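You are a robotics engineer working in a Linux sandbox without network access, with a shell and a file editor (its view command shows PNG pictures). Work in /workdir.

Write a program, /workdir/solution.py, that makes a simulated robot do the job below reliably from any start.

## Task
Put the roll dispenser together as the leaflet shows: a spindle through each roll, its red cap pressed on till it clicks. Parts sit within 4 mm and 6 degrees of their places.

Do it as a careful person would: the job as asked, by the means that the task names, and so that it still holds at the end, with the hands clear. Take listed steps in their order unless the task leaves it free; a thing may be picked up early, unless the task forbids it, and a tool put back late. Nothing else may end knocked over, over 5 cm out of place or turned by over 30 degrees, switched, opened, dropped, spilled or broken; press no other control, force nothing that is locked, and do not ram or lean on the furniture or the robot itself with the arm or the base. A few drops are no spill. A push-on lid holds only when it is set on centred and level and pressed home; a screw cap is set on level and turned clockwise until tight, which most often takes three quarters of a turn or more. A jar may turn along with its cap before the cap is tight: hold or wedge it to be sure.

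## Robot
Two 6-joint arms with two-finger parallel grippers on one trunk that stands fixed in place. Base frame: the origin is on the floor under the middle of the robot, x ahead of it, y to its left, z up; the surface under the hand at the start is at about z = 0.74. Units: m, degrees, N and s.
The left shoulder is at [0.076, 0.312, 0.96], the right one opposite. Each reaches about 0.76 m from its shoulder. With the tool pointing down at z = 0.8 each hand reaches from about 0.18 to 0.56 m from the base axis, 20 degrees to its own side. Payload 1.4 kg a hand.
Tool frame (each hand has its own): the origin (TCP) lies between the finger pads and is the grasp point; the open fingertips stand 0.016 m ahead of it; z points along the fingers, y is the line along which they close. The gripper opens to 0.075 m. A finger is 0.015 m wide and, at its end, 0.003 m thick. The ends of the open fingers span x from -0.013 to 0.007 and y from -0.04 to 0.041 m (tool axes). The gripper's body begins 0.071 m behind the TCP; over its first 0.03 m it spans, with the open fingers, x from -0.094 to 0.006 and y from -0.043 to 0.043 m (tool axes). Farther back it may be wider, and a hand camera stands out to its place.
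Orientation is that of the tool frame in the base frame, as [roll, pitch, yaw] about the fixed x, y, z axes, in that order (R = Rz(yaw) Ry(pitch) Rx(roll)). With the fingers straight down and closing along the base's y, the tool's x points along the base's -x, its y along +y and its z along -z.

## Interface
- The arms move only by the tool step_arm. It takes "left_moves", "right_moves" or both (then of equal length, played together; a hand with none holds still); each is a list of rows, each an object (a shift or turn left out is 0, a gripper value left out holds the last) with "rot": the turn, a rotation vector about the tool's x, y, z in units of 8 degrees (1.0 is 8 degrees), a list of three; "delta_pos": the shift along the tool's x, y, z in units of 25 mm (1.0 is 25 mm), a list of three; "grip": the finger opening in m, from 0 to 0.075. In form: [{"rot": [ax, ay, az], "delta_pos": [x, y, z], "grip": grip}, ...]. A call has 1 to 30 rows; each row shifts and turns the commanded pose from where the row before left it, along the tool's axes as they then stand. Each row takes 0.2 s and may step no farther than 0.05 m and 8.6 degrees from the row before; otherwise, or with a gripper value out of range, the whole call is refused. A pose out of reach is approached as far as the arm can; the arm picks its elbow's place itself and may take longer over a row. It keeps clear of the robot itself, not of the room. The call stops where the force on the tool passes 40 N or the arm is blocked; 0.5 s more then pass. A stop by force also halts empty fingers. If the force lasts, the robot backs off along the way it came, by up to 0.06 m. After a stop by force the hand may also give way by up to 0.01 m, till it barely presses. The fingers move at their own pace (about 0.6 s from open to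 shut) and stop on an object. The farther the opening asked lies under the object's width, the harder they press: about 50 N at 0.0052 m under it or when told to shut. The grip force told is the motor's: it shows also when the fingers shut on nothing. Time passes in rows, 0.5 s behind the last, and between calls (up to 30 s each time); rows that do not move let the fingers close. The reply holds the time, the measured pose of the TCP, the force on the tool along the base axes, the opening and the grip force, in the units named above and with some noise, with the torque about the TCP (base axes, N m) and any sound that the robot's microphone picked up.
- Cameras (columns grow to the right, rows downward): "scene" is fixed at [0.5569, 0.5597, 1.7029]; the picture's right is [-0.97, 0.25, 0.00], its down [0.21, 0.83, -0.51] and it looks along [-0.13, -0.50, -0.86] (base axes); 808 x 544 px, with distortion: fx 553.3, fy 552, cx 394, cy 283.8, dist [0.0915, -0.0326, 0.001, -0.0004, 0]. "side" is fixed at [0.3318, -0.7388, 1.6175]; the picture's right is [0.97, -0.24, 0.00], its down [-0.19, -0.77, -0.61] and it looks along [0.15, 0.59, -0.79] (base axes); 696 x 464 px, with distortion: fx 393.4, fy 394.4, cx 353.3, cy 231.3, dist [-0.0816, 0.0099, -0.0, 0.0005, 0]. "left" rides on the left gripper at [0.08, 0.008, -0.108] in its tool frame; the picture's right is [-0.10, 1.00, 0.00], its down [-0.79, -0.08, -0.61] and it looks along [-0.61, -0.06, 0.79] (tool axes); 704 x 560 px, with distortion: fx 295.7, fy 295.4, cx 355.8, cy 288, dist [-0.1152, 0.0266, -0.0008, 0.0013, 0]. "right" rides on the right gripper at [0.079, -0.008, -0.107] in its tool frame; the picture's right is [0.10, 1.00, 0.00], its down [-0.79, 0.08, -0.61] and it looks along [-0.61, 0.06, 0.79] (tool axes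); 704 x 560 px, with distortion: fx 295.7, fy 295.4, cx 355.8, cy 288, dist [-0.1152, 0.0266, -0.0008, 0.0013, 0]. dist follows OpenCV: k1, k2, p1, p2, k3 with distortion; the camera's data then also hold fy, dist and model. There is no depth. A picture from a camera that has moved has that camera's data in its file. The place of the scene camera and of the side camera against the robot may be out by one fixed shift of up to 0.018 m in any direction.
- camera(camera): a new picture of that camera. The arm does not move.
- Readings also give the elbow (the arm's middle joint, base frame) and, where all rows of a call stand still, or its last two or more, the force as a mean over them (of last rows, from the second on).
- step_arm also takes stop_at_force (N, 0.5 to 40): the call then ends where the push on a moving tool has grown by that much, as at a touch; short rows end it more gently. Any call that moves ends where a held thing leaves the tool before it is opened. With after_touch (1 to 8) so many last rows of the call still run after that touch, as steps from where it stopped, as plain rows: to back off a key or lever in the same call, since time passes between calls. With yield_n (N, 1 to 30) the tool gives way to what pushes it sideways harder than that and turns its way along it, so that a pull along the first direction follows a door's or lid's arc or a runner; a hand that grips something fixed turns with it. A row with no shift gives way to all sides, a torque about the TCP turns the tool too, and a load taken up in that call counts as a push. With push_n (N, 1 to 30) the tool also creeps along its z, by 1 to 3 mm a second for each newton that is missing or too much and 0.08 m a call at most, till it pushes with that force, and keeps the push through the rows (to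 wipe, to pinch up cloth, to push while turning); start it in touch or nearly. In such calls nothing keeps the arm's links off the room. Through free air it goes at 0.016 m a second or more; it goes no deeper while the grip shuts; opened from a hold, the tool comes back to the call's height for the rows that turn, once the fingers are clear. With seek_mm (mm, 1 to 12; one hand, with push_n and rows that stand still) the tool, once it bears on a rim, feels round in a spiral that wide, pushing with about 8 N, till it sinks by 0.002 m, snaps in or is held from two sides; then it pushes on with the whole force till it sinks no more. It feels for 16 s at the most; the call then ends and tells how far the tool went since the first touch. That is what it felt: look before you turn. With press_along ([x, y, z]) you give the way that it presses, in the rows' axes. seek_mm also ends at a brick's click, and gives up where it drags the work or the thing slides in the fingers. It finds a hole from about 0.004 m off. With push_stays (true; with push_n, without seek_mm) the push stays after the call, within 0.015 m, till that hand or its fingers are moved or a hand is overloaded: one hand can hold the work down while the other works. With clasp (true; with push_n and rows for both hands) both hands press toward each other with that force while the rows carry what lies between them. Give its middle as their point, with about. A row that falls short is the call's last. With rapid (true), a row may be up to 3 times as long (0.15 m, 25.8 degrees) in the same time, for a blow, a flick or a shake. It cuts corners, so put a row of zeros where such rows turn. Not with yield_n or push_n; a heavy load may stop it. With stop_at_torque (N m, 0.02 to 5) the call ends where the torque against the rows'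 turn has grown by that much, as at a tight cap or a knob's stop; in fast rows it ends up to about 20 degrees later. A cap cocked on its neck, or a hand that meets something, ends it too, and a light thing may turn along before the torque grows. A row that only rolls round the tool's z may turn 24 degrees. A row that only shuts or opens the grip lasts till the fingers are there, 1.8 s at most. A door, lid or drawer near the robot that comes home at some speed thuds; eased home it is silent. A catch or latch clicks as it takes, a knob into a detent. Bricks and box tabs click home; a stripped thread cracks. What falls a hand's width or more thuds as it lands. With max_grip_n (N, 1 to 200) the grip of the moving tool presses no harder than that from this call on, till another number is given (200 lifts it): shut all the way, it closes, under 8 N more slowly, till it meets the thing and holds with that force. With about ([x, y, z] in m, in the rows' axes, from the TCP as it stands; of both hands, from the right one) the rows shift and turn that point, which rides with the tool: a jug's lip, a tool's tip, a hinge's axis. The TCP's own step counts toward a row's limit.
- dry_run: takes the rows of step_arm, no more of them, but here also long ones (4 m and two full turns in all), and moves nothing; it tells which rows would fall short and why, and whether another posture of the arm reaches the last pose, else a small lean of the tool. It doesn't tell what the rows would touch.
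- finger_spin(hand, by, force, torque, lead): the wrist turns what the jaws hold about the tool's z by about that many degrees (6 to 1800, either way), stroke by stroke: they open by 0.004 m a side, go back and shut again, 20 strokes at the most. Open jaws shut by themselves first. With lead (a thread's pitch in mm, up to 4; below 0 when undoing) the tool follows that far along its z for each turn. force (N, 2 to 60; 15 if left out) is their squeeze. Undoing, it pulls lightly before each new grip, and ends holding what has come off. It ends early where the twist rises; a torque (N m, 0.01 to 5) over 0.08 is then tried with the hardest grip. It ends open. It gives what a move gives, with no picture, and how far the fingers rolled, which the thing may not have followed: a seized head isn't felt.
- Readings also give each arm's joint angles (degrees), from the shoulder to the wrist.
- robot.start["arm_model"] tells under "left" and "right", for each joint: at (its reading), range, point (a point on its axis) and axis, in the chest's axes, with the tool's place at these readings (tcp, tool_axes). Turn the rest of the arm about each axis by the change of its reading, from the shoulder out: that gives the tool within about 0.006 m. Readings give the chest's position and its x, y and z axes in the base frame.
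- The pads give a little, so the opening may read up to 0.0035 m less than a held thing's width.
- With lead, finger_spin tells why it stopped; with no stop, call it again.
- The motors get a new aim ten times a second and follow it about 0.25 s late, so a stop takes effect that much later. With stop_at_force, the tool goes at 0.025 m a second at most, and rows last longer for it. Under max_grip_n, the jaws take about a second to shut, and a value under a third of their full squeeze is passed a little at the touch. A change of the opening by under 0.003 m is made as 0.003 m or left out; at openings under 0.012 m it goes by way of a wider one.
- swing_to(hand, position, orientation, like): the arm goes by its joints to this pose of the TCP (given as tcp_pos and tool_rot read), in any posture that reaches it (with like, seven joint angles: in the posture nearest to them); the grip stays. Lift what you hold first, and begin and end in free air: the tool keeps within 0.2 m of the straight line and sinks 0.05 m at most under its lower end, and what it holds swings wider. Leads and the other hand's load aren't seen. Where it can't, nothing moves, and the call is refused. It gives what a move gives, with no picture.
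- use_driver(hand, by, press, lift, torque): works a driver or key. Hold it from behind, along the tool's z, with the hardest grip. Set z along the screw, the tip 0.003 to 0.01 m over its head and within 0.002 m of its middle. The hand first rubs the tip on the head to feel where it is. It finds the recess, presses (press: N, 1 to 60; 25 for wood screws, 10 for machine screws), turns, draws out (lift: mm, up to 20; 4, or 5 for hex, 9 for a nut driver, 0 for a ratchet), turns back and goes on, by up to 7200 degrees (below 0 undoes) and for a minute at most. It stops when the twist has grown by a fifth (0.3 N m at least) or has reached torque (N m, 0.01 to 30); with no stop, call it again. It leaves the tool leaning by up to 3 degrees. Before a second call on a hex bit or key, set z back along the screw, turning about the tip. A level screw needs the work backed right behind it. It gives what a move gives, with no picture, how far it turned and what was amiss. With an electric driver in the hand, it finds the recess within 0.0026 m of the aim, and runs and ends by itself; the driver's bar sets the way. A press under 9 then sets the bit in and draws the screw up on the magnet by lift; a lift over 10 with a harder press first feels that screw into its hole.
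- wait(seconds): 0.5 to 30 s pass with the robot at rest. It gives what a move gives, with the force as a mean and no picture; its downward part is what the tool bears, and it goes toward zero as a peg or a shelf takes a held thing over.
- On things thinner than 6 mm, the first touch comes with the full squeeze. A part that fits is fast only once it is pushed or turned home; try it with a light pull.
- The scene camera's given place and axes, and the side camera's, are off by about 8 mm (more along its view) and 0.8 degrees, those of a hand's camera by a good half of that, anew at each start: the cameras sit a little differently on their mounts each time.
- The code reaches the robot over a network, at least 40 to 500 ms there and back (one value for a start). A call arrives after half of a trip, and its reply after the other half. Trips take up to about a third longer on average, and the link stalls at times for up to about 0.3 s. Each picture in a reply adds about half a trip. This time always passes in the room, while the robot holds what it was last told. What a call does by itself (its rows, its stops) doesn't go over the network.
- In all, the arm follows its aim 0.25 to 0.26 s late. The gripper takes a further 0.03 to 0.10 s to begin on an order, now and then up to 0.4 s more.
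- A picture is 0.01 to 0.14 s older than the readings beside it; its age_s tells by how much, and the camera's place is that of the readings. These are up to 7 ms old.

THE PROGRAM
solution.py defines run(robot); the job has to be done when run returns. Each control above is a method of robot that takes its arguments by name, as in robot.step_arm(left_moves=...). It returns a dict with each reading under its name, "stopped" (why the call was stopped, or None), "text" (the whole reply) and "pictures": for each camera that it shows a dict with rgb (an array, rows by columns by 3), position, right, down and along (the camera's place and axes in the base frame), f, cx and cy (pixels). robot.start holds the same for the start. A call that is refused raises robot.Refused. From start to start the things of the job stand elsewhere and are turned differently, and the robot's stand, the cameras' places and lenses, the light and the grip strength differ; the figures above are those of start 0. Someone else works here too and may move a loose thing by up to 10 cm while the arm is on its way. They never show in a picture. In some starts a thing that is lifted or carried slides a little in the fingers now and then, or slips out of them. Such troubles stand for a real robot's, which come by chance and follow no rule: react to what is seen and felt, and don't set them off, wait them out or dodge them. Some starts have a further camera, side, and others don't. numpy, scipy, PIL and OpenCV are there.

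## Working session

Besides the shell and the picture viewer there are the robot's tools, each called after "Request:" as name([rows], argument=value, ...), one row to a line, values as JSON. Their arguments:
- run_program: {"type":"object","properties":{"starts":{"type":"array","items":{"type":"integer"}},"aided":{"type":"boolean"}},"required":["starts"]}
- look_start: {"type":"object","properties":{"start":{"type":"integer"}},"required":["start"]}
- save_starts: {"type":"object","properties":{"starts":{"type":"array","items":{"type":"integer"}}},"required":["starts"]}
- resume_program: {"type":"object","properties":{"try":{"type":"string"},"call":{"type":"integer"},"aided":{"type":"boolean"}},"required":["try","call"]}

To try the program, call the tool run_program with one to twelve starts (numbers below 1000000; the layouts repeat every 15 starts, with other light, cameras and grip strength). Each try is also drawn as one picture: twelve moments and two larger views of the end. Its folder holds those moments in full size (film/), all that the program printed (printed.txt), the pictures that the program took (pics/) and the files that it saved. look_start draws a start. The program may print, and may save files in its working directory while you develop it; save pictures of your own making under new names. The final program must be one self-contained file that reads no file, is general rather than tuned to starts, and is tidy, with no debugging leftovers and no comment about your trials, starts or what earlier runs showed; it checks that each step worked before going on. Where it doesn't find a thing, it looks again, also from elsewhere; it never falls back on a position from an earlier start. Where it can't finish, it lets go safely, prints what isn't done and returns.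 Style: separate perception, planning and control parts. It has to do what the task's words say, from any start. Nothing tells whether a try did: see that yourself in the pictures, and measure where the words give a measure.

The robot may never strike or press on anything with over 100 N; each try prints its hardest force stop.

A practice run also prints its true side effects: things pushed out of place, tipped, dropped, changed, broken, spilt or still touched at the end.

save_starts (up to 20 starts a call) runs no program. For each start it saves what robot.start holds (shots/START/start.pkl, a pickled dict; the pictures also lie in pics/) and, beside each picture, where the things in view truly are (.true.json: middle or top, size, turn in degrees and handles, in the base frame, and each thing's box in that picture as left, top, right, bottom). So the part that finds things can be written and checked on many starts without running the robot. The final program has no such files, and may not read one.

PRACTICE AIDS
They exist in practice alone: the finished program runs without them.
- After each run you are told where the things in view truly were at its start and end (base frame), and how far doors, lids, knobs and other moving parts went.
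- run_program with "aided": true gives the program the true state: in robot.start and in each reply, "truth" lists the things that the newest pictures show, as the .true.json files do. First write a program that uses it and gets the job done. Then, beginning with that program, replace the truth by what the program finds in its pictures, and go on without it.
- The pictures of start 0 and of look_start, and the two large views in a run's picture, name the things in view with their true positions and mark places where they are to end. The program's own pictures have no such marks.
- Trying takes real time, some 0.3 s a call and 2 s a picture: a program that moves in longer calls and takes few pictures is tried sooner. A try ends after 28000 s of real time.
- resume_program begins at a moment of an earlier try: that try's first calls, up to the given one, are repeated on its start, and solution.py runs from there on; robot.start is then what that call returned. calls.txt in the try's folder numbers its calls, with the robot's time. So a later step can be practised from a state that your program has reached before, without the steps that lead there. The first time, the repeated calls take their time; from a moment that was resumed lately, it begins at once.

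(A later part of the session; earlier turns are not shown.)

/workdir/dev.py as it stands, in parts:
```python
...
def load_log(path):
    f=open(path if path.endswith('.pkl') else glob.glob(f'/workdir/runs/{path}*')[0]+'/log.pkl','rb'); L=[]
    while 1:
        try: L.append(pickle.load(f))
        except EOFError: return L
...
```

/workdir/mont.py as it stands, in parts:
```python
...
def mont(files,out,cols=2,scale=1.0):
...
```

```bash
cd /workdir && cat src/c_shape.py
```

```text
# ======================================================================================
# Shapes of the parts and of the gripper (drawn in mm)
# ======================================================================================
PALE, GREY, STEEL, DARK, RED, GREEN, BROWN, BLUE = range(8)
Outline = namedtuple('Outline', 'point tangent outward colour')


class Shape:
    """Convex pieces (for hiding and for clearance) and the edges that a camera can see."""

    def __init__(self, spacing=3.0):
        self.spacing = spacing * MM
        self.corners, self.creases, self.tubes, self.patches = [], [], [], []

    def bulk(self, corners):
        """A convex piece whose edges are not looked for."""
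        self.corners.append(np.array(corners, float) * MM)
        return self

    def hull(self, corners, colour):
        """A convex piece with sharp edges."""
        corners = self.bulk(corners).corners[-1]
        planes = self.planes_of(corners)
        touches = np.abs(corners @ planes[:, :3].T + planes[:, 3]) < 1e-7
        for i, j in itertools.combinations(range(len(corners)), 2):
            normals = planes[touches[i] & touches[j], :3]
            if len(normals) == 2 and normals[0] @ normals[1] < 0.9:
                for point in self.along(corners[i], corners[j]):
                    self.creases.append((point, unit(corners[j] - corners[i]), *normals, np.zeros(3), colour, True))
        return self

    def prism(self, xs, section, colour):
        return self.hull([(x, y, z) for x in xs for y, z in section], colour)

    def turned(self, profile, T=np.eye(4)):
        """A round piece about T's x axis: (x, radius, colour from there on), outside to the left of the line."""
        colours = [entry[2] for entry in profile]
        profile = np.array([entry[:2] for entry in profile], float) * MM
        steps = unit(np.diff(profile, axis=0))
        normals = np.c_[-steps[:, 1], steps[:, 0]]
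        origin, axis = T[:3, 3], T[:3, 0]

        def spokes(count):
            angles = np.arange(count) * 2 * np.pi / count
            return np.outer(np.cos(angles), T[:3, 1]) + np.outer(np.sin(angles), T[:3, 2])
        for k, (x, r) in enumerate(profile[1:-1]):
            colour, away = colours[k + 1], np.zeros(3)
            if normals[k] @ normals[k + 1] > 0.999:
                colour, away = (colours[k], axis) if colour == GREY else (colour, -axis)
            for spoke in spokes(20 if r < 7 * MM and colour != STEEL else 36):
                before, after = normals[k:k + 2] @ [axis, spoke]
                point = origin + x * axis + r * spoke
                self.creases.append((point, np.cross(axis, spoke), before, after, away, colour, False))
        for (x0, r0), (x1, r1), colour in zip(profile, profile[1:], colours):
            if r0 == r1 and x1 > x0:
                self.tubes.append((self.along(origin + x0 * axis, origin + x1 * axis), axis, r0, colour))
        widest = profile[profile[:, 1] == profile[:, 1].max()][[0, -1]]
        return self.bulk(np.vstack([origin + x * axis + r * spokes(12) for x, r in widest]) / MM)

    def patch(self, xs, ys, zs, colour):
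        """Points inside the thing that show this colour from all sides."""
        self.patches.append((lattice(xs, ys, zs) * MM, colour))
        return self

    def along(self, a, b):
        count = max(1, int(norm(b - a) / self.spacing + 0.37))
        return a + np.outer((np.arange(count) + 0.5) / count, b - a)

    @staticmethod
    def planes_of(corners):
        planes = ConvexHull(corners).equations
        return planes[np.unique(planes.round(6) + 0.0, axis=0, return_index=True)[1]]

    def done(self):
        """Packs the pieces into one array and drops the edges where two of them join."""
        planes = [self.planes_of(corners) for corners in self.corners]
        self.planes = np.array([np.resize(p, (max(map(len, planes)), 4)) for p in planes])
        self.low, self.high = np.vstack(self.corners).min(0), np.vstack(self.corners).max(0)
        if self.creases:
            point, tangent, n1, n2, away, colour, may_join = (np.array(c) for c in zip(*self.creases))
            apart = 0.3 * MM * unit(n1 - n2)
            keep = ~may_join | (np.minimum(self.distance(point + apart), self.distance(point - apart)) > -0.05 * MM)
            self.creases = [c[keep] for c in (point, tangent, n1, n2, away, colour)]
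        return self

    def skin(self, spacing):
        """Points on the pieces' faces, about this far apart."""
        points = []
        for corners in self.corners:
            for face in corners[ConvexHull(corners).simplices]:
                count = int(norm(face - np.roll(face, 1, 0), axis=1).max() / spacing * 1.5) + 2
                shares = lattice(*[np.linspace(0, 1, count)] * 2)
                shares = shares[shares.sum(1) < 1.001]
                points.append(face[0] + shares @ (face[1:] - face[0]))
        points = np.vstack(self.corners + points)
        first = np.unique(np.round(points / spacing), axis=0, return_index=True)[1]
        return np.unique(np.vstack(self.corners + [points[first]]), axis=0)

    def distance(self, points):
        """Distance of points from the nearest piece (never too large; below zero inside)."""
        flat = self.planes.reshape(-1, 4)
        heights = flat[:, :3] @ points.T + flat[:, 3:]
        return heights.reshape(*self.planes.shape[:2], len(points)).max(1).min(0)

    def hides(self, points, eye, grown=-0.3 * MM):
        """Which points lie behind a piece as seen from the eye."""
        rays = eye - points
        cuts = (np.array([self.low - 3 * MM, self.high + 3 * MM])[:, None] - points) / np.where(rays == 0, 1e-9, rays)
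        hidden = np.maximum(cuts.min(0).max(1), 0) < np.minimum(cuts.max(0).min(1), 1)
        flat = self.planes.reshape(-1, 4)
        size = (hidden.sum(), *self.planes.shape[:2])
        height = (points[hidden] @ flat[:, :3].T + flat[:, 3] - grown).reshape(size)
        slope = (rays[hidden] @ flat[:, :3].T).reshape(size)
        cut = -height / np.where(np.abs(slope) < 1e-9, 1e-9, slope)
        enter = np.where(slope <= -1e-9, cut, 0).max(2)
        leave = np.where(slope > -1e-9, cut, 1).min(2)
        hidden[hidden] = (np.maximum(enter, 0) < leave).any(1)
        return hidden

    def outline(self, eye):
        """The edge points that show from the eye; outward leads off their colour, and is zero for mere folds."""
        point, tangent, n1, n2, away, colour = self.creases
        view = unit(eye - point)
        facing = np.sort(np.c_[(view * n1).sum(1), (view * n2).sum(1)])
        rim = facing[:, 0] < 0
        seen = np.where(rim, facing[:, 1] > 0.05, (facing[:, 0] > 0.1) & (colour != DARK) & (colour != STEEL))
        parts = [(point[seen], tangent[seen], (unit(n1 + n2) * rim[:, None] + away)[seen], colour[seen])]
        for centres, axis, radius, colour in self.tubes:
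            toward = eye - centres[0] - axis * (axis @ (eye - centres[0]))
            ratio = radius / norm(toward)
            for sign in (1, -1) if ratio < 0.9 else ():
                out = ratio * unit(toward) + sign * np.sqrt(1 - ratio ** 2) * np.cross(axis, unit(toward))
                same = np.ones((len(centres), 1))
                parts.append((centres + radius * out, same * axis, same * out, np.full(len(centres), colour)))
        edges = Outline(*(np.concatenate(c) for c in zip(*parts)))
        return subset(edges, ~self.hides(edges.point, eye))


def subset(edges, keep):
    return Outline(*(column[keep] for column in edges))


class Assembly:
    """A shape with the parts that sit on it, given as (shape, pose)."""

    def __init__(self, base, parts):
        self.parts, self.patches, self.corners = [(base, np.eye(4)), *parts], base.patches, base.corners

    def outline(self, eye):
        outlines = []
        for part in self.parts:
            shape, T = part
            point, tangent, outward, colour = shape.outline(apply(inverse(T), eye))
            edges = Outline(apply(T, point), tangent @ T[:3, :3].T, outward @ T[:3, :3].T, colour)
            for other, back in [(other[0], inverse(other[1])) for other in self.parts if other is not part]:
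                edges = subset(edges, ~other.hides(apply(back, edges.point), apply(back, eye), 0.0))
            outlines.append(edges)
        return Outline(*map(np.concatenate, zip(*outlines)))


UPRIGHT = turn(EY * -np.pi / 2)
CRADLES = (0.076, 0.016, -0.044)
AXIS_HEIGHT, WALL, PLATE_TOP, PEG_ROW = 0.0355, 0.113, 0.013, -0.089
REST_SLOTS = [pose((0.011, y, 0.021)) for y in (-0.06, 0.0, 0.06)]
SPINDLE_HALF, KNOB_FACE, CAP_HALF = 0.133, 0.111, 0.012


def on_axis(cradle, x=0.0, up=0.0):
    """A pose on a cradle's axis, in the frame's own axes."""
    return pose((x, CRADLES[cradle], AXIS_HEIGHT + up))


def frame_shape():
    """Origin under the plate's middle, x toward the knobs, y away from the pegs."""
    shape = Shape(4.0).hull(lattice((-113, 113), (-104, 104), (0, 13)), GREY)
    ends = [-74] + [y / MM + d for y in CRADLES[::-1] for d in (-7.5, 7.5)] + [104]
    for side in (1, -1):
        xs = (side * 105, side * 113)
        shape.hull(lattice(xs, (-74, 104), (13, 28.4)), GREY)
        for a, b in zip(ends[::2], ends[1::2]):
            shape.prism(xs, [(a, 28.4), (b, 28.4), (b, 54), (b - 4, 58), (a + 4, 58), (a, 54)], GREY)
        peg = pose((side * 0.09, PEG_ROW, 0), UPRIGHT)
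        shape.turned([(13, 4, GREY), (28, 4, GREY), (31, 2.3, GREY), (31, 0, GREY)], peg)
        for y in CRADLES:
            rail = [(y / MM + side * d, z) for d, z in [(9.5, 13), (20, 24.1), (24.1, 24.1), (13, 13)]]
            shape.prism((-80, 80), rail, GREY)
    shape.patch((-107, 0, 107), range(-60, 101, 32), [12], PALE)
    return shape.patch(range(-99, 100, 33), [-95], [12], PALE).done()


def roll_shape(colour):
    """A card core, and a pale label with two green stripes round the middle."""
    wrapper = GREY if colour == PALE else colour
    label = [(-25.3, 22, GREY), (-23, 22, GREEN), (-20, 22, GREY), (20, 22, GREEN), (23, 22, GREY), (25.3, 22, wrapper)]
    profile = [(-70, 12, BROWN), (-100, 12, BROWN), (-100, 22, wrapper), *(label[1:-1] if colour == PALE else label),
               (100, 22, wrapper), (100, 12, BROWN), (70, 12, BROWN)]
    return Shape().turned(profile).patch((-92, -65, -38, 38, 65, 92), (-14, 14), [0], colour).done()


def with_spindle(shape, T):
    """x points from the tip to the knob."""
    shaft = [(-133, 0), (-133, 3.1), (-128.4, 6), (111, 6)]
    knob = [(111, 6), (111, 12.6), (112, 13.6), (132, 13.6), (133, 12.6), (133, 0)]
    return shape.turned([(x, r, STEEL) for x, r in shaft], T).turned([(x, r, DARK) for x, r in knob], T)


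def spindle_shape():
    shape = with_spindle(Shape(), np.eye(4))
    return shape.patch(range(-125, 101, 25), [0], [0], GREY).patch((117, 127), (-7, 7), [0], DARK).done()


def cap_shape():
    """x points out of the bore."""
    profile = [(-12, 0), (-12, 12), (-10.2, 13.8), (12, 13.8), (12, 0)]
    return Shape().turned([(x, r, RED) for x, r in profile]).patch((-8, 8), (-9, 0, 9), [0], RED).done()


def bar_shape():
    shape = Shape(4.0).hull(lattice((-110, 110), (-10, 10), (-11, 11)), GREY)
    for x, side in itertools.product((-0.09, 0.09), (1, -1)):
        hole = pose((x, 0, 0), turn(EY * side * np.pi / 2))
        shape.turned([(11, 6, GREY), (11, 5, GREY), (6, 5, GREY)], hole).corners.pop()
    return shape.patch(range(-105, 106, 30), (-5, 5), [0], GREY).done()


@functools.lru_cache(maxsize=None)
def rest_shape(loaded=False):
    """Origin under the board's middle; the spindles lie along x, in three pairs of V blocks."""
    shape = Shape(4.0).hull(lattice((-100, 100), (-80, 80), (0, 5)), BROWN)
    for x, y, side in itertools.product((-80, 80), (-60, 0, 60), (1, -1)):
        section = [(2, 5), (2, 15), (12, 24), (16, 22), (16, 5)]
        shape.bulk([(x + dx, y + side * dy, z) for dx in (-6, 6) for dy, z in section])
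    shape.patch(range(-90, 91, 45), (-75, -30, 30, 75), [5], BROWN)
    if loaded:
        for slot in REST_SLOTS:
            with_spindle(shape, slot)
        shape.patch((128, 138), (-60, 0, 60), [21], DARK).patch(range(-110, 111, 55), (-60, 0, 60), [21], GREY)
    return shape.done()


def leaflet_shape():
    """Origin under the middle of the sheet's lower edge, y to the back."""
    shape = Shape(8.0).prism((-210, 210), [(0, 0), (1, 0), (151, 265), (150, 265)], PALE)
    shape.bulk([(x, y, z) for x in (-205, 205) for y, z in [(10, 0), (193, 0), (128, 212)]])
    shape.patch(range(-200, 201, 50), [4], [7], PALE).patch((-203, 203), [45], [80], PALE)
    return shape.patch(range(-200, 201, 50), [-12], [0], BLUE).patch((-222, 222), [0], [0], BLUE).done()


@functools.lru_cache(maxsize=None)
def mount_shape():
    """The robot's platform, with its pole and the arms' feet, in the base frame."""
    shape = Shape().bulk(lattice((-80, 170), (-440, 440), (800, 860)))
    for x, y, top in ((60, 300, 1000), (60, -300, 1000), (-25, 0, 1700)):
        shape.bulk(lattice((x - 38, x + 38), (y - 38, y + 38), (860, top)))
    return shape.done()


FINGER_FRONT = [(6.1, 23.0, -48), (6.1, 14.6, -28), (5.3, 7.6, -9), (6, 4.9, 4), (6, 2.7, 16), (6, 0, 16)]
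FINGER_BACK = [(-5.4, 0, 16), (-21.8, 0.15, -3), (-40.5, 1.6, -23)]


@functools.lru_cache(maxsize=None)
def gripper_shape(opening):
    """The hand in the tool frame with its camera as the last piece; opening in whole mm."""
    sections = [(16, -6, 2.7), (-9, -28, 7.6), (-30, -48, 15.5), (-50, -92, 24), (-72, -94, 24)]
    shape = Shape()
    for side, pair in itertools.product((1, -1), zip(sections, sections[1:])):
        shape.bulk([(x, side * (opening / 2 + y), z) for z, back, thick in pair for x in (back, 6) for y in (0, thick)])
    shape.bulk(lattice((-94, 8), (-45, 45), (-101, -72))).bulk(lattice((-10, 8), (-45, 45), (-72, -63)))
    shape.bulk([(-44 + 34 * np.cos(a), 34 * np.sin(a), z) for a in np.arange(8) * np.pi / 4 for z in (-101, -170)])
    return shape.bulk([*lattice([-12], (-6, 6), (-138, -120)), *lattice((66, 104), (-24, 24), (-138, -94))]).done()


class FingerEdges:
    """The fingers' silhouette, which shows a hand's camera where it sits on the hand."""

    def __init__(self, opening):
        line = np.array(FINGER_FRONT + FINGER_BACK) * MM + EY * opening / 2
        pairs = [(a * (1, side, 1), b * (1, side, 1), side) for side in (1, -1) for a, b in zip(line, line[1:])]
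        self.parts = [(p, unit(b - a), side) for a, b, side in pairs for p in Shape(2.0).along(a, b)]

    def outline(self, eye):
        point, tangent, side = (np.array(c) for c in zip(*self.parts))
        outward = unit(np.cross(tangent, eye - point)) * side[:, None]
        return Outline(point, tangent, outward, np.full(len(point), DARK))
```

```bash
cd /workdir && ls runs/036_start155/pics | tail -50; grep -n "^4[0-3][0-9]" runs/036_start155/calls.txt | head -40 | cut -c1-200
```

```text
494_scene.json
494_scene.png
505_right.json
505_right.png
507_right.json
507_right.png
512_right.json
512_right.png
519_scene.json
519_scene.png
520_side.json
520_side.png
522_right.json
522_right.png
524_right.json
524_right.png
525_scene.json
525_scene.png
532_right.json
532_right.png
534_right.json
534_right.png
539_right.json
539_right.png
541_right.json
541_right.png
542_scene.json
542_scene.png
548_scene.json
548_scene.png
549_side.json
549_side.png
551_right.json
551_right.png
553_right.json
553_right.png
554_scene.json
554_scene.png
560_right.json
560_right.png
562_right.json
562_right.png
567_right.json
567_right.png
569_right.json
569_right.png
575_scene.json
575_scene.png
576_side.json
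576_side.png
400:400 646.6 s step_arm
401:401 647.8 s step_arm
402:402 649.6 s step_arm
403:403 652.4 s step_arm
404:404 652.6 s camera
405:405 655.9 s wait
406:406 656.2 s camera
407:407 659.5 s step_arm
408:408 660.7 s step_arm
409:409 661.9 s step_arm
410:410 663.6 s step_arm
411:411 663.9 s camera
412:412 665.6 s step_arm
413:413 666.6 s step_arm
414:414 667.8 s step_arm
415:415 669.7 s step_arm
416:416 673.3 s step_arm
417:417 673.6 s camera
418:418 674.5 s camera
419:419 679.3 s step_arm
420:420 679.5 s camera
421:421 683.1 s wait
422:422 683.4 s camera
423:423 685.7 s camera
424:424 687.8 s step_arm
425:425 689.1 s step_arm
426:426 690.3 s step_arm
427:427 692.0 s step_arm
428:428 699.0 s step_arm
429:429 699.2 s camera
430:430 702.4 s wait
431:431 702.7 s camera
432:432 705.6 s step_arm
433:433 706.7 s step_arm
434:434 707.9 s step_arm
435:435 709.7 s step_arm
436:436 709.9 s camera
437:437 711.6 s step_arm
438:438 712.6 s step_arm
439:439 713.8 s step_arm
```

```bash
cd /workdir && cd runs/036_start155/pics && ls | grep right.png | tr '\n' ' '; cd /workdir; cat mont.py; cat rl.py; cat dev.py
```

```text
000_right.png 007_right.png 010_right.png 025_right.png 044_right.png 047_right.png 062_right.png 093_right.png 103_right.png 112_right.png 115_right.png 123_right.png 132_right.png 134_right.png 171_right.png 173_right.png 206_right.png 210_right.png 221_right.png 224_right.png 231_right.png 233_right.png 271_right.png 275_right.png 283_right.png 292_right.png 319_right.png 328_right.png 330_right.png 337_right.png 347_right.png 379_right.png 406_right.png 415_right.png 418_right.png 423_right.png 425_right.png 441_right.png 443_right.png 449_right.png 451_right.png 457_right.png 466_right.png 468_right.png 475_right.png 477_right.png 482_right.png 491_right.png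 493_right.png 505_right.png 507_right.png 512_right.png 522_right.png 524_right.png 532_right.png 534_right.png 539_right.png 541_right.png 551_right.png 553_right.png 560_right.png 562_right.png 567_right.png 569_right.png import sys,cv2,numpy as np,os
def mont(files,out,cols=2,scale=1.0):
    ims=[]
    for f in files:
        im=cv2.imread(f) if isinstance(f,str) else f
        if isinstance(f,str): cv2.putText(im,os.path.basename(f),(5,20),0,0.6,(0,255,255),2)
        ims.append(cv2.resize(im,None,fx=scale,fy=scale,interpolation=cv2.INTER_AREA if scale<1 else cv2.INTER_CUBIC))
    h=max(i.shape[0] for i in ims); w=max(i.shape[1] for i in ims)
    rows=(len(ims)+cols-1)//cols
    M=np.zeros((rows*h,cols*w,3),np.uint8)
    for k,i in enumerate(ims):
        M[k//cols*h:k//cols*h+i.shape[0],k%cols*w:k%cols*w+i.shape[1]]=i
    cv2.imwrite(out,M)
if __name__=='__main__':
    mont(sys.argv[4:],sys.argv[1],int(sys.argv[2]),float(sys.argv[3]))
# replay a look: rl.py run call [who] ; draws before/after
from dev import *
run,call=sys.argv[1],int(sys.argv[2]); who=sys.argv[3].split(',') if len(sys.argv)>3 else True
d=glob.glob(f'runs/{run}*')[0]
def entry(d,call):
    f=open(d+'/log.pkl','rb')
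    for k in range(call+1): e=pickle.load(f)
    return e
name,kw,r=entry(d,call); cam=kw['camera']; p=r['pictures'][cam]
B,E=load_state(f'{d}/pre{call}.pkl'); wanted=pickle.load(open(f'{d}/pre{call}.pkl','rb'))[-1]
wanted=os.environ["W"].split(",") if "W" in os.environ else wanted
chatty(E,who)
t=time.time(); seen=E.see(cam,p,None,wanted); print(seen,'%.1f'%(time.time()-t))
for n in B.children('frame'): print(n,B.local[n][:3,3]/MM)
cv2.imwrite('v/a.png',drawn(B,E,cam,p,z=float(os.environ.get('Z',1.6))))
import pickle,json,glob,time,sys,os
for f in sorted(glob.glob('/workdir/src/[a-w]_*.py')): exec(compile(open(f).read(),f,'exec'))
from mont import mont
np.set_printoptions(precision=2,suppress=True,linewidth=190)
def truth(start):
    T={}
    for f in glob.glob(f'/workdir/shots/{start}/pics/*.true.json'):
        for t in json.load(open(f))['things']:
            if 'centre' in t: T[(t['name'],tuple(t['centre']))]=t
    return [T[k] for k in sorted(T)]
def start_of(s): return pickle.load(open(f'/workdir/shots/{s}/start.pkl','rb'))
TW=np.array([MM]*3+[DEG]*3)
KIND={'dispenser frame':['frame'],'spindle rest':['rest'],'food bag refill':['green roll'],'cling film refill':['white roll'],'baking paper refill':['brown roll'],'guide bar':['bar'],'spindle':list(SPINDLES),'end cap':list(CAPS)}
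def read_pose(r,h): return pose(r[h+'_tcp_pos'],Rotation.from_euler('xyz',r[h+'_tool_rot'],degrees=True).as_matrix())
def compare(B,TR):
    out=[]
    for n in THINGS:
        if not B.knows(n): out.append(n+':-'); continue
        T=B.pose(n); c=[t for t in TR if n in KIND.get(t['name'],[])]
        if not c: out.append('%s:(%.3f %.3f %.0f)'%(n,T[0,3],T[1,3],heading(T)/DEG)); continue
        t=min(c,key=lambda t:norm(t['centre'][:2]-T[:2,3])); yaw=t['yaw']-(90 if n in SPINDLES+CAPS else 0)
        out.append('%s:%d/%d'%(n.replace('spindle ','s').replace(' roll','').replace('ap ',''),norm(t['centre'][:2]-T[:2,3])/MM,wrap(heading(T)/DEG-yaw,180 if n in ROLLS+('bar','rest') else 360)))
    return ' '.join(out)
def drawn(B,E,name,p,z=1,things=None,gain=1):
    v=View(p,E.table_tone.get(name)); cam='camera '+name; E.cover_robot(v,cam); im=np.clip(p['rgb'][:,:,::-1]*float(gain),0,255).astype(np.uint8); e=cv2.morphologyEx(v.open,cv2.MORPH_GRADIENT,np.ones((2,2),np.uint8))>0; im[e]=(0,200,200)
    im=cv2.resize(im,None,fx=z,fy=z,interpolation=cv2.INTER_CUBIC)
    for n in things or B.known():
        F=E.fitter(n,v,cam); T=B.relative(n,cam)[0]; ed=F.visible(T); u=v.project(apply(T,ed.point))
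        for a,b in zip(u[v.shows(u)],ed.outward.any(1)[v.shows(u)]): cv2.circle(im,tuple(((a+.5)*z*16-8).astype(int).tolist()),10,(255,0,255) if b else (0,0,255),-1,shift=4)
    return im
def fresh(st,verbose=False):
    B=Belief(); E=Eyes(B)
    if verbose: chatty(E,verbose)
    for h in HANDS: B.set_reading(h,read_pose(st,h)); B.opening[h]=st[h+'_width']
    return B,E
def load_log(path):
    f=open(path if path.endswith('.pkl') else glob.glob(f'/workdir/runs/{path}*')[0]+'/log.pkl','rb'); L=[]
    while 1:
        try: L.append(pickle.load(f))
        except EOFError: return L
def load_state(path):
    B=Belief(); E=Eyes(B); b,e=pickle.load(open(path,'rb'))[:2]; B.__dict__.update(b); E.__dict__.update(e); return B,E

def chatty(E,who=True):
    fitter=E.fitter
    def wrapped(t,view,cam,shape=None):
        F=fitter(t,view,cam,shape); fit=F.fit
        def f(*a):
            s=fit(*a)
            if who is True or t in who: print('   ',t,cam[7:],'sd%.1f'%(np.sqrt(np.trace(a[1][:3,:3]))/MM),None if s is None else '%d m%.2f c%.2f e%.0f sh%.2f'%s[3:8], '' if s is None else 'surp %.1f'%E.belief.surprise(t,cam,s), '' if s is None else (E.belief.pose(cam)@s.pose)[:3,3]/MM, '' if s is None else round(heading(E.belief.pose(cam)@s.pose)/DEG))
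            return s
        F.fit=f; return F
    E.fitter=wrapped
```

```bash
cd /workdir && cat > pv.py <<'E'
# pv.py run call,call,... [cols] [scale] -> v/a.png raw pictures from the log
from dev import *
import cv2
run=sys.argv[1]; calls=[int(c) for c in sys.argv[2].split(',')]
L=load_log(run); ims=[]
for c in calls:
    name,kw,r=L[c]
    im=np.ascontiguousarray(r['pictures'][kw['camera']]['rgb'][:,:,::-1]); cv2.putText(im,str(c),(5,20),0,0.6,(0,255,255),2); ims.append(im)
mont(ims,'v/a.png',int(sys.argv[3]) if len(sys.argv)>3 else 2,float(sys.argv[4]) if len(sys.argv)>4 else 1)
E
python3 pv.py 036_start155 398,406,411,422,431,436 3 0.9
```

```text
(no output)
```

View /workdir/v/a.png

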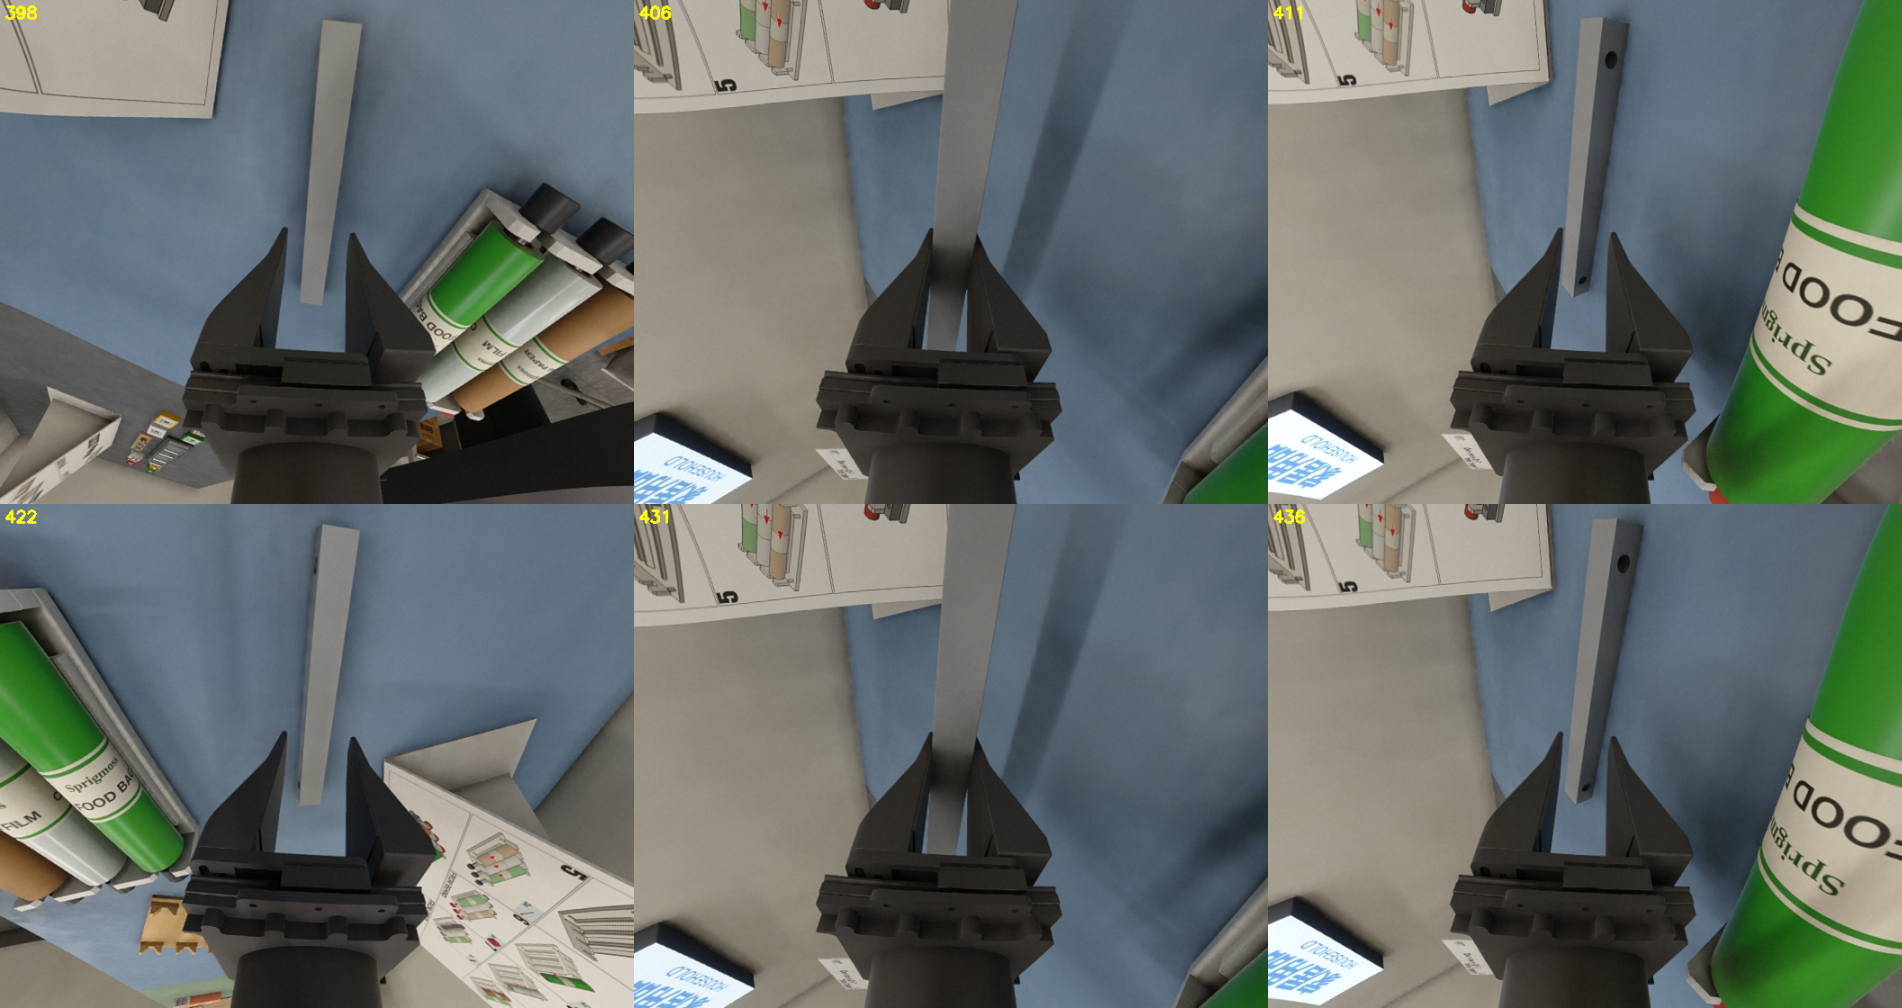

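```bash
cd /workdir && cat src/x_dev.py src/z_exp134.py src/y_drop.py; cat src/i_arms.py
```

```text
import pickle, time, os, traceback
np.set_printoptions(precision=1, suppress=True, linewidth=200)
TW = np.array([MM]*3+[DEG]*3)
KIND={'dispenser frame':['frame'],'spindle rest':['rest'],'food bag refill':['green roll'],'cling film refill':['white roll'],'baking paper refill':['brown roll'],'guide bar':['bar'],'spindle':list(SPINDLES),'end cap':list(CAPS)}
TRACE = open('trace.txt', 'w')
def say(*a):
    print(*a, file=TRACE, flush=True)
class Recorder:
    def __init__(self, robot):
        self.robot, self.start, self.Refused, self.calls = robot, robot.start, robot.Refused, 0
        self.file = open('log.pkl', 'wb'); pickle.dump(('start', {}, robot.start), self.file); self.truth = robot.start.get('truth')
    def __getattr__(self, name):
        def call(**kw):
            r = getattr(self.robot, name)(**kw); self.calls += 1
            pickle.dump((name, kw, r), self.file); self.file.flush()
            if name == 'camera': self.truth = r.get('truth')
            return r
        return call
def short(n): return n.replace('spindle ', 's').replace(' roll', '').replace('ap ', '')
def compare(B, TR, names=THINGS):
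    out = []
    for n in names:
        if not B.knows(n): out.append(short(n)+':-'); continue
        T = B.pose(n); c = [t for t in TR or [] if n in KIND.get(t['name'], []) and 'centre' in t]
        if not c: out.append('%s:(%d,%d,%d/%d)' % (short(n), *(T[:3, 3]/MM).round(), round(heading(T)/DEG))); continue
        t = min(c, key=lambda t: norm(t['centre'][:2]-T[:2, 3])); yaw = t['yaw']-(90 if n in SPINDLES+CAPS else 0)
        d = (apply(T, (0, 0, .029 if n == 'frame' else .012 if n == 'rest' else 0))-t['centre'])/MM
        out.append('%s:%d,%d,%d/%d' % (short(n), *d.round(), round(wrap(heading(T)/DEG-yaw, 180 if n in ROLLS+('bar', 'rest') else 360))))
    return ' '.join(out)
def stack():
    return [f.name for f in traceback.extract_stack() if f.filename.endswith('solution.py') or f.filename == '<string>']
class DevArms(Arms):
    drop = None   # rows of carrying left till the load is let fall
    def play(self, aims, grips=None, **options):
        try:
            hand = next(iter(aims)); load = self.belief.load(hand)
            if self.drop is not None and load and load != 'frame' and len(aims) == 1 and not grips and not norm(self.push[hand].force):
                own = aims[hand]
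                if self.drop >= len(own): self.drop -= len(own)
                else:
                    k = self.drop; self.drop = None
                    if k > 27: super().play({hand: own[:k - 5]}); own = own[k - 5:]; k = 5
                    rows = self.rows(hand, own[:k + 2]); rows[k]['grip'] = min(OPEN, self.belief.opening[hand] + 0.016)
                    self.take(self.robot.step_arm(**{hand + '_moves': rows})); self.aim[hand] = self.belief.read_joints[hand]
                    self.take(self.robot.wait(seconds=0.5))
                    say('DROP', load, 'at', (self.belief.pose(load)[:3, 3] / MM).round())
                    self.belief.opening[hand] = 0.0
                    self.check_loads()
            return super().play(aims, grips, **options)
        finally:
            r, B = self.reply, self.belief
            for h in aims:
                load = B.load(h); rel = ''
                if load and load != 'frame' and B.knows('frame'):
                    T = B.relative(load, 'frame')[0]
                    if norm(T[:3, 3]) < 0.32:
                        rel = 'on frame %s %s' % (apply(T, (-.133, 0, 0) if load in SPINDLES else (-.09, 0, 0) if load not in CAPS else (0, 0, 0))/MM, apply(T, (.111, 0, 0))/MM if load in SPINDLES else apply(T, (.09, 0, 0))/MM if load not in CAPS else T[:3, 0]/DEG)
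                say('  %d t%.0f %s %s n%d at%s F%s w%.1f lead%s push%.0f' % (self.robot.calls, r['time'], '>'.join([f.name for f in traceback.extract_stack()][-4:-1]), h[0].upper(), len(aims[h]), (B.pose(h)[:3, 3]/MM).round().astype(int), np.round(r[h+'_wrist_force']).astype(int), r[h+'_width']/MM, np.round(self.spare_lead(h)/DEG).astype(int), norm(self.push[h].force)), rel, r['stopped'] or '', r.get('heard') or '')
class DevJob(Job):
    def __init__(self, robot):
        super().__init__(Recorder(robot))
        self.arms = DevArms(self.robot, self.belief)
        self.steps_run = 0
    def state(self):
        return ({k: v for k, v in self.belief.__dict__.items() if k != 'shapes'}, {k: v for k, v in self.eyes.__dict__.items() if k != 'belief'},
                {'aim': self.arms.aim, 'push': {h: tuple(p) for h, p in self.arms.push.items()}}, {k: v for k, v in self.__dict__.items() if k not in ('robot', 'belief', 'eyes', 'arms') and not callable(v)})
    def load(self, path):
        b, e, a, j = pickle.load(open(path, 'rb')); self.belief.__dict__.update(b); self.eyes.__dict__.update(e); self.arms.aim = a['aim']; self.__dict__.update(j)
        self.begin = lambda: None
    def glance(self, camera, wanted, choosy):
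        picture = self.robot.camera(camera=camera)['pictures'][camera]
        pickle.dump(self.state()+(wanted,), open('pre%d.pkl' % self.robot.calls, 'wb'))
        before, t = set(self.belief.known()), time.process_time()
        seen = self.eyes.see(camera, picture, self.arms.reading(camera) if camera in HANDS else None, wanted, choosy)
        if seen is None: say('%d RETAKE %s %.1fs' % (self.robot.calls, camera, time.process_time()-t)); return None
        B = self.belief; lost = [n for n in before if not B.knows(n)]
        say('%d LOOK %s by %s %.1fs' % (self.robot.calls, camera, traceback.extract_stack()[-3].name, time.process_time()-t), compare(B, self.robot.truth, [n for n in THINGS if n in seen and n != 'leaflet']),
            *(['MISSED', n] for n in wanted if n not in seen), *(['LOST', n] for n in lost))
        return seen
    def attempt(self, work, *a):
        try:
            work(*a); return True
        except Exception as trouble:
            say('TROUBLE', repr(trouble), [f.name for f in traceback.extract_tb(trouble.__traceback__)]); print('Setback', repr(trouble), 'call', self.robot.calls)
            if not isinstance(trouble, Trouble): say(traceback.format_exc())
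            self.troubles = getattr(self, 'troubles', 0) + 1
            if self.troubles > MOST_TROUBLES: raise Enough(str(trouble))
            return False
def traced(name):
    def method(self, *a, **k):
        pickle.dump(self.state(), open('step%d.pkl' % self.robot.calls, 'wb'))
        say('==== %s%s after call %d t%.0f' % (name, a, self.robot.calls, self.arms.reply['time']))
        return getattr(Job, name)(self, *a, **k)
    return method
for _name in ('look_for_fallen', 'place_frame', 'seat_roll', 'adjust', 'fit_spindle', 'fit_cap', 'fit_bar', 'inspect'):
    setattr(DevJob, _name, traced(_name))
RESUME, MOST_TROUBLES = None, 9
class Enough(Exception): pass
def run(robot):
    job = DevJob(robot)
    if RESUME: job.load(RESUME)
    try: job.run()
    except Exception: traceback.print_exc(limit=-5); say(traceback.format_exc())
    say('END', job.robot.calls, compare(job.belief, job.robot.truth))
    for n in job.belief.children('frame'): say('   ', n, job.belief.local[n][:3, 3]/MM)
np.set_printoptions(precision=1, suppress=True, linewidth=200)
def run(robot):
    belief = Belief()
    axis = np.array([np.cos(-72 * DEG), np.sin(-72 * DEG), 0])
    class A(Arms):
        def exert(self, *a, **k):
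            t = super().exert(*a, **k); show(f"{norm(self.push['left'].force):.0f}/{norm(self.push['right'].force):.0f} {t}"); return t
    arms = A(robot, belief)
    p0 = {h: arms.reading(h)[:3, 3] for h in HANDS}
    def show(tag):
        r = arms.reply
        print(tag, 't%.1f' % r['time'], *[f"{h[0]} moved {(arms.reading(h)[:3, 3] - p0[h]) @ axis / MM:.1f} F {np.array(r[h + '_wrist_force']) @ axis:.1f} aim {norm((chain(arms.aim[h])[0] - chain(belief.read_joints[h])[0])[:3, 3]) / MM:.1f}" for h in HANDS], r['stopped'], r.get('heard'))
    def pushes(force):
        return {'left': Push((axis - EZ * PRESS_DIP) * force, EZ * 0.006), 'right': Push((-axis - EZ * PRESS_DIP) * force, np.zeros(3))}
    for force in PRESSES:
        if arms.clicks or arms.exert(pushes(force)): break
    arms.relax()
    print(arms.clicks)
    arms.grip('left', END_RELEASE); show('left open'); arms.grip('right', END_RELEASE); show('right open')
def _lift(self, hand, name, height=0.06):
    if not hasattr(self, 'plan_drops'):
        seed = int(self.robot.start['pictures']['scene']['f'] * 10)
        self.rng = np.random.default_rng(seed)
        self.plan_drops = [ROLLS[self.rng.integers(3)], SPINDLES[self.rng.integers(3)], CAPS[self.rng.integers(3)], 'bar']
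        if self.rng.random() < 0.5: self.plan_drops.append(ROLLS[self.rng.integers(3)])
    if name in self.plan_drops:
        self.plan_drops.remove(name); self.arms.drop = int(self.rng.integers(1, 22))
    Job.lift(self, hand, name, height)
DevJob.lift = _lift
MOST_TROUBLES = 14
# ======================================================================================
# Control
# ======================================================================================
class Trouble(Exception):
    """A step didn't work; the message says what was seen or felt."""


class Crowded(Trouble):
    """The robot kept a hand short of its aim, as it does to keep the arms apart."""


Push = namedtuple('Push', 'force point')
NO_PUSH = Push(np.zeros(3), np.zeros(3))
TOOL_POINTS = ((0, 0, 0), (0.05, 0, 0), (0, 0.05, 0))


def lead_for(push, q):
    """The angles by which the motors have to lead the joints for the tool to exert a push."""
    T, points, axes = chain(q)
    return np.cross(axes, apply(T, push.point) - points) @ push.force / JOINT_STIFFNESS


def within_limits(q):
    return np.clip(q, JOINT_LOW + (0, 0, ELBOW_KINK, 0, 0, 0), JOINT_HIGH)


class Arms:
    """Moves the tools to where they truly are to be, and keeps the belief's readings fresh.

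    The joints are springs: to bear a load, each motor's aim has to lead its joint by some angle.
    A stretched arm follows its readings less well, so it moves slowly.
    """
    ROW_TIME, ROW_TURN, ROW_SHIFT, STRETCHED = 0.2, 8 * DEG, 0.025, ELBOW_KINK + 30 * DEG

    def __init__(self, robot, belief):
        self.robot, self.belief = robot, belief
        self.push, self.clicks = dict.fromkeys(HANDS, NO_PUSH), 0
        self.take(robot.start)
        self.aim = dict(belief.read_joints)

    def take(self, reply):
        self.reply = reply
        heard = str(reply.get('heard'))
        self.clicks += ('snap' in heard or 'click' in heard) - ('pop' in heard)
        for hand in HANDS:
            self.belief.set_reading(hand, self.reading(hand))
            self.belief.opening[hand] = reply[f'{hand}_width']

    def reading(self, hand):
        R = Rotation.from_euler('xyz', self.reply[f'{hand}_tool_rot'], degrees=True).as_matrix()
        return pose(self.reply[f'{hand}_tcp_pos'], R)

    def thrust(self, hand):
        """The force that pushes the tool back along its fingers."""
        return -self.reading(hand)[:3, 2] @ self.reply[f'{hand}_wrist_force']

    def spare_lead(self, hand):
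        """The lead beyond what the hand's push takes, which friction and unknown loads take up."""
        q = self.belief.read_joints[hand]
        return self.aim[hand] - q - lead_for(self.push[hand], q)

    def aims(self, hand, joints, speed, ease=False):
        """The motors' aims, row by row, that go through these true joint angles; with ease they shed the spare lead."""
        way = np.vstack([self.belief.joints(hand), *joints]) - self.belief.local[f'joints {hand}']
        way = np.vstack([way[0], *(joint_line(a, b, 2 * DEG) for a, b in zip(way, way[1:]))])
        spare = np.outer(np.linspace(1, 1 - ease, len(way)), self.spare_lead(hand))
        way += [lead_for(self.push[hand], q) for q in way] + spare
        way[1:] = within_limits(way[1:])
        poses = [chain(q)[0] for q in way]
        twists = np.array([twist_between(a, b) for a, b in zip(poses, poses[1:])])
        turns = np.maximum(norm(twists[:, 3:], axis=1), 0.9 * np.abs(np.diff(way, axis=0)).max(1))
        paces = np.minimum(speed / 0.15, np.where(way[1:, 2] < self.STRETCHED, 0.33, 1))
        shares = np.maximum(norm(twists[:, :3], axis=1) / (speed * self.ROW_TIME), turns / (self.ROW_TURN * paces))
        clock = np.r_[0, np.cumsum(shares + 1e-9)]
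        ticks = np.linspace(0, clock[-1], int(clock[-1]) + 2)[1:]
        return list(np.transpose([np.interp(ticks, clock, q) for q in way.T]))

    def rows(self, hand, aims):
        poses = [chain(q)[0] for q in [self.aim[hand], *aims]]
        steps = [inverse(a) @ b for a, b in zip(poses, poses[1:])]
        return [{'rot': list(turn_vector(step[:3, :3]) / self.ROW_TURN),
                 'delta_pos': list(step[:3, 3] / self.ROW_SHIFT)} for step in steps]

    def play(self, aims, grips=None, **options):
        """Moves the hands through rows of aims of one length; returns the trouble that cut this short, if any."""
        for first in range(0, len(next(iter(aims.values()))), 30):
            moves = {f'{hand}_moves': self.rows(hand, own[first:first + 30]) for hand, own in aims.items()}
            for hand, opening in (grips or {}).items():
                moves[f'{hand}_moves'][0]['grip'] = opening
            try:
                self.take(self.robot.step_arm(**moves, **options))
            except self.robot.Refused as refusal:
                raise Trouble(f'a move was refused: {refusal}') from None
            stopped = self.reply['stopped']
            short = [hand for hand in aims if f'{hand} hand out of reach' in self.reply['text']]
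            if stopped:
                self.push.update(dict.fromkeys(aims, NO_PUSH))
                self.rest(1)
            for hand, own in aims.items():
                q = self.belief.read_joints[hand]
                self.aim[hand] = q + lead_for(self.push[hand], q) if stopped or hand in short else own[:first + 30][-1]
            self.check_loads()
            if stopped or short:
                return Trouble(f'a move was {stopped}') if stopped else Crowded(f'the {short[0]} hand was kept short')
        return None

    def rest(self, seconds):
        self.take(self.robot.wait(seconds=seconds))

    def check_loads(self):
        for hand in HANDS:
            load = self.belief.load(hand)
            if load and self.belief.opening[hand] < 0.6 * HOLDS[load].width:
                self.belief.let_fall(load)
                raise Trouble(f'the {load} is no longer in the {hand} hand')

    def joints_for(self, hand, tools):
        joints, room = self.belief.joints_for(hand, tools)
        if np.min(room) < min(self.belief.joints_for(hand, self.belief.pose(hand))[1], 0) - 1.5 * DEG:
            raise Trouble(f'the {hand} hand cannot reach there')
        return joints

    def way_to(self, hand, tool, opening=None):
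        return plan_way(self.belief, hand, self.joints_for(hand, tool), max(self.belief.opening[hand], opening or 0))

    def travel(self, hand, way, opening=None, speed=0.19):
        """Goes through the air along a planned way."""
        empty = not self.belief.load(hand)
        trouble = self.play({hand: self.aims(hand, way, speed, empty)}, None if opening is None else {hand: opening})
        if trouble and self.miss(hand, self.belief.tool_at(hand, way[-1])) > 0.025:
            raise trouble
        if empty:
            self.drop_stale_lead(hand)

    def drop_stale_lead(self, hand):
        """A stop shifts the aim by an unknown amount; a light hand in free air shows where it has got to."""
        if np.abs(self.spare_lead(hand)).max() > 1.2 * DEG:
            self.aim[hand] = self.belief.read_joints[hand]

    def line(self, hand, *tools, speed=0.08, ease=False):
        """Goes along straight lines through the poses."""
        corners = [self.belief.pose(hand), *tools]
        poses = [T for a, b in zip(corners, corners[1:]) for T in line_of_poses(a, b, 0.01)]
        trouble = self.play({hand: self.aims(hand, self.joints_for(hand, poses), speed, ease)})
        if trouble and not (isinstance(trouble, Crowded) and self.miss(hand, tools[-1]) < 3 * MM):
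            raise trouble

    def miss(self, hand, tool, points=TOOL_POINTS):
        """How far the worst of these points of the tool's frame is from where the pose would have it."""
        return norm(apply(self.belief.pose(hand), points) - apply(tool, points), axis=1).max()

    def settle(self, hand, tool, tolerance=1.5 * MM, points=TOOL_POINTS[:1]):
        """Works off what the soft joints fall short by."""
        for _ in range(3):
            if self.miss(hand, tool, points) > tolerance:
                self.line(hand, tool)

    def aim_for(self, hand, push):
        q = self.belief.read_joints[hand]
        return within_limits(q + self.spare_lead(hand) + lead_for(push, q))

    def can_keep(self, pushes):
        """Whether the aims stay so near to the tools that the robot doesn't take the arms for blocked."""
        return all(norm((chain(self.aim_for(hand, push))[0] - chain(self.belief.read_joints[hand])[0])[:3, 3]) < 0.092
                   for hand, push in pushes.items())

    def have_room(self, pushes):
        """Whether the joints' ranges allow for the leads that the pushes take."""
        aims = np.array([q + lead_for(pushes[hand], q) for hand, q in self.belief.read_joints.items()])
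        return np.abs(aims - within_limits(aims)).max() < 3 * DEG

    def exert(self, pushes, sharply=False):
        """Changes the hands' pushes (forces in the base frame, at points of the tools) without moving them."""
        goals = {hand: self.aim_for(hand, push) for hand, push in pushes.items()}
        count = int(max(norm(goals[hand] - self.aim[hand]) for hand in goals) / ((23 if sharply else 2.5) * DEG)) + 1
        self.push.update(pushes)
        aims = {hand: list(np.linspace(self.aim[hand], goals[hand], count + 1)[1:]) for hand in goals}
        trouble = self.play(aims, rapid=sharply)
        return self.check_pushes() or trouble

    def check_pushes(self):
        """The robot may give up strong pushes without a word; the forces show what is left of them."""
        ways = {hand: unit(push.force) for hand, push in self.push.items() if push.force.any()}
        felt = {hand: -way @ self.reply[f'{hand}_wrist_force'] for hand, way in ways.items()}
        asked = sum(norm(push.force) for push in self.push.values())
        if asked < 20 or sum(felt.values()) > 0.6 * asked:
            return None
        for hand, way in ways.items():
            q, self.push[hand] = self.belief.read_joints[hand], Push(way * felt[hand], self.push[hand].point)
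            self.aim[hand] = q + lead_for(self.push[hand], q)
        return Trouble('the robot gave the push up')

    def relax(self):
        """Ends the pushes, after a small first step that shows whether they have been kept up."""
        for share in (0.88, 0.0):
            self.exert({hand: Push(share * push.force, push.point) for hand, push in self.push.items()})

    def grip(self, hand, opening, force=200):
        self.play({hand: [self.aim[hand]]}, {hand: opening}, max_grip_n=force)
        return self.belief.opening[hand]
```

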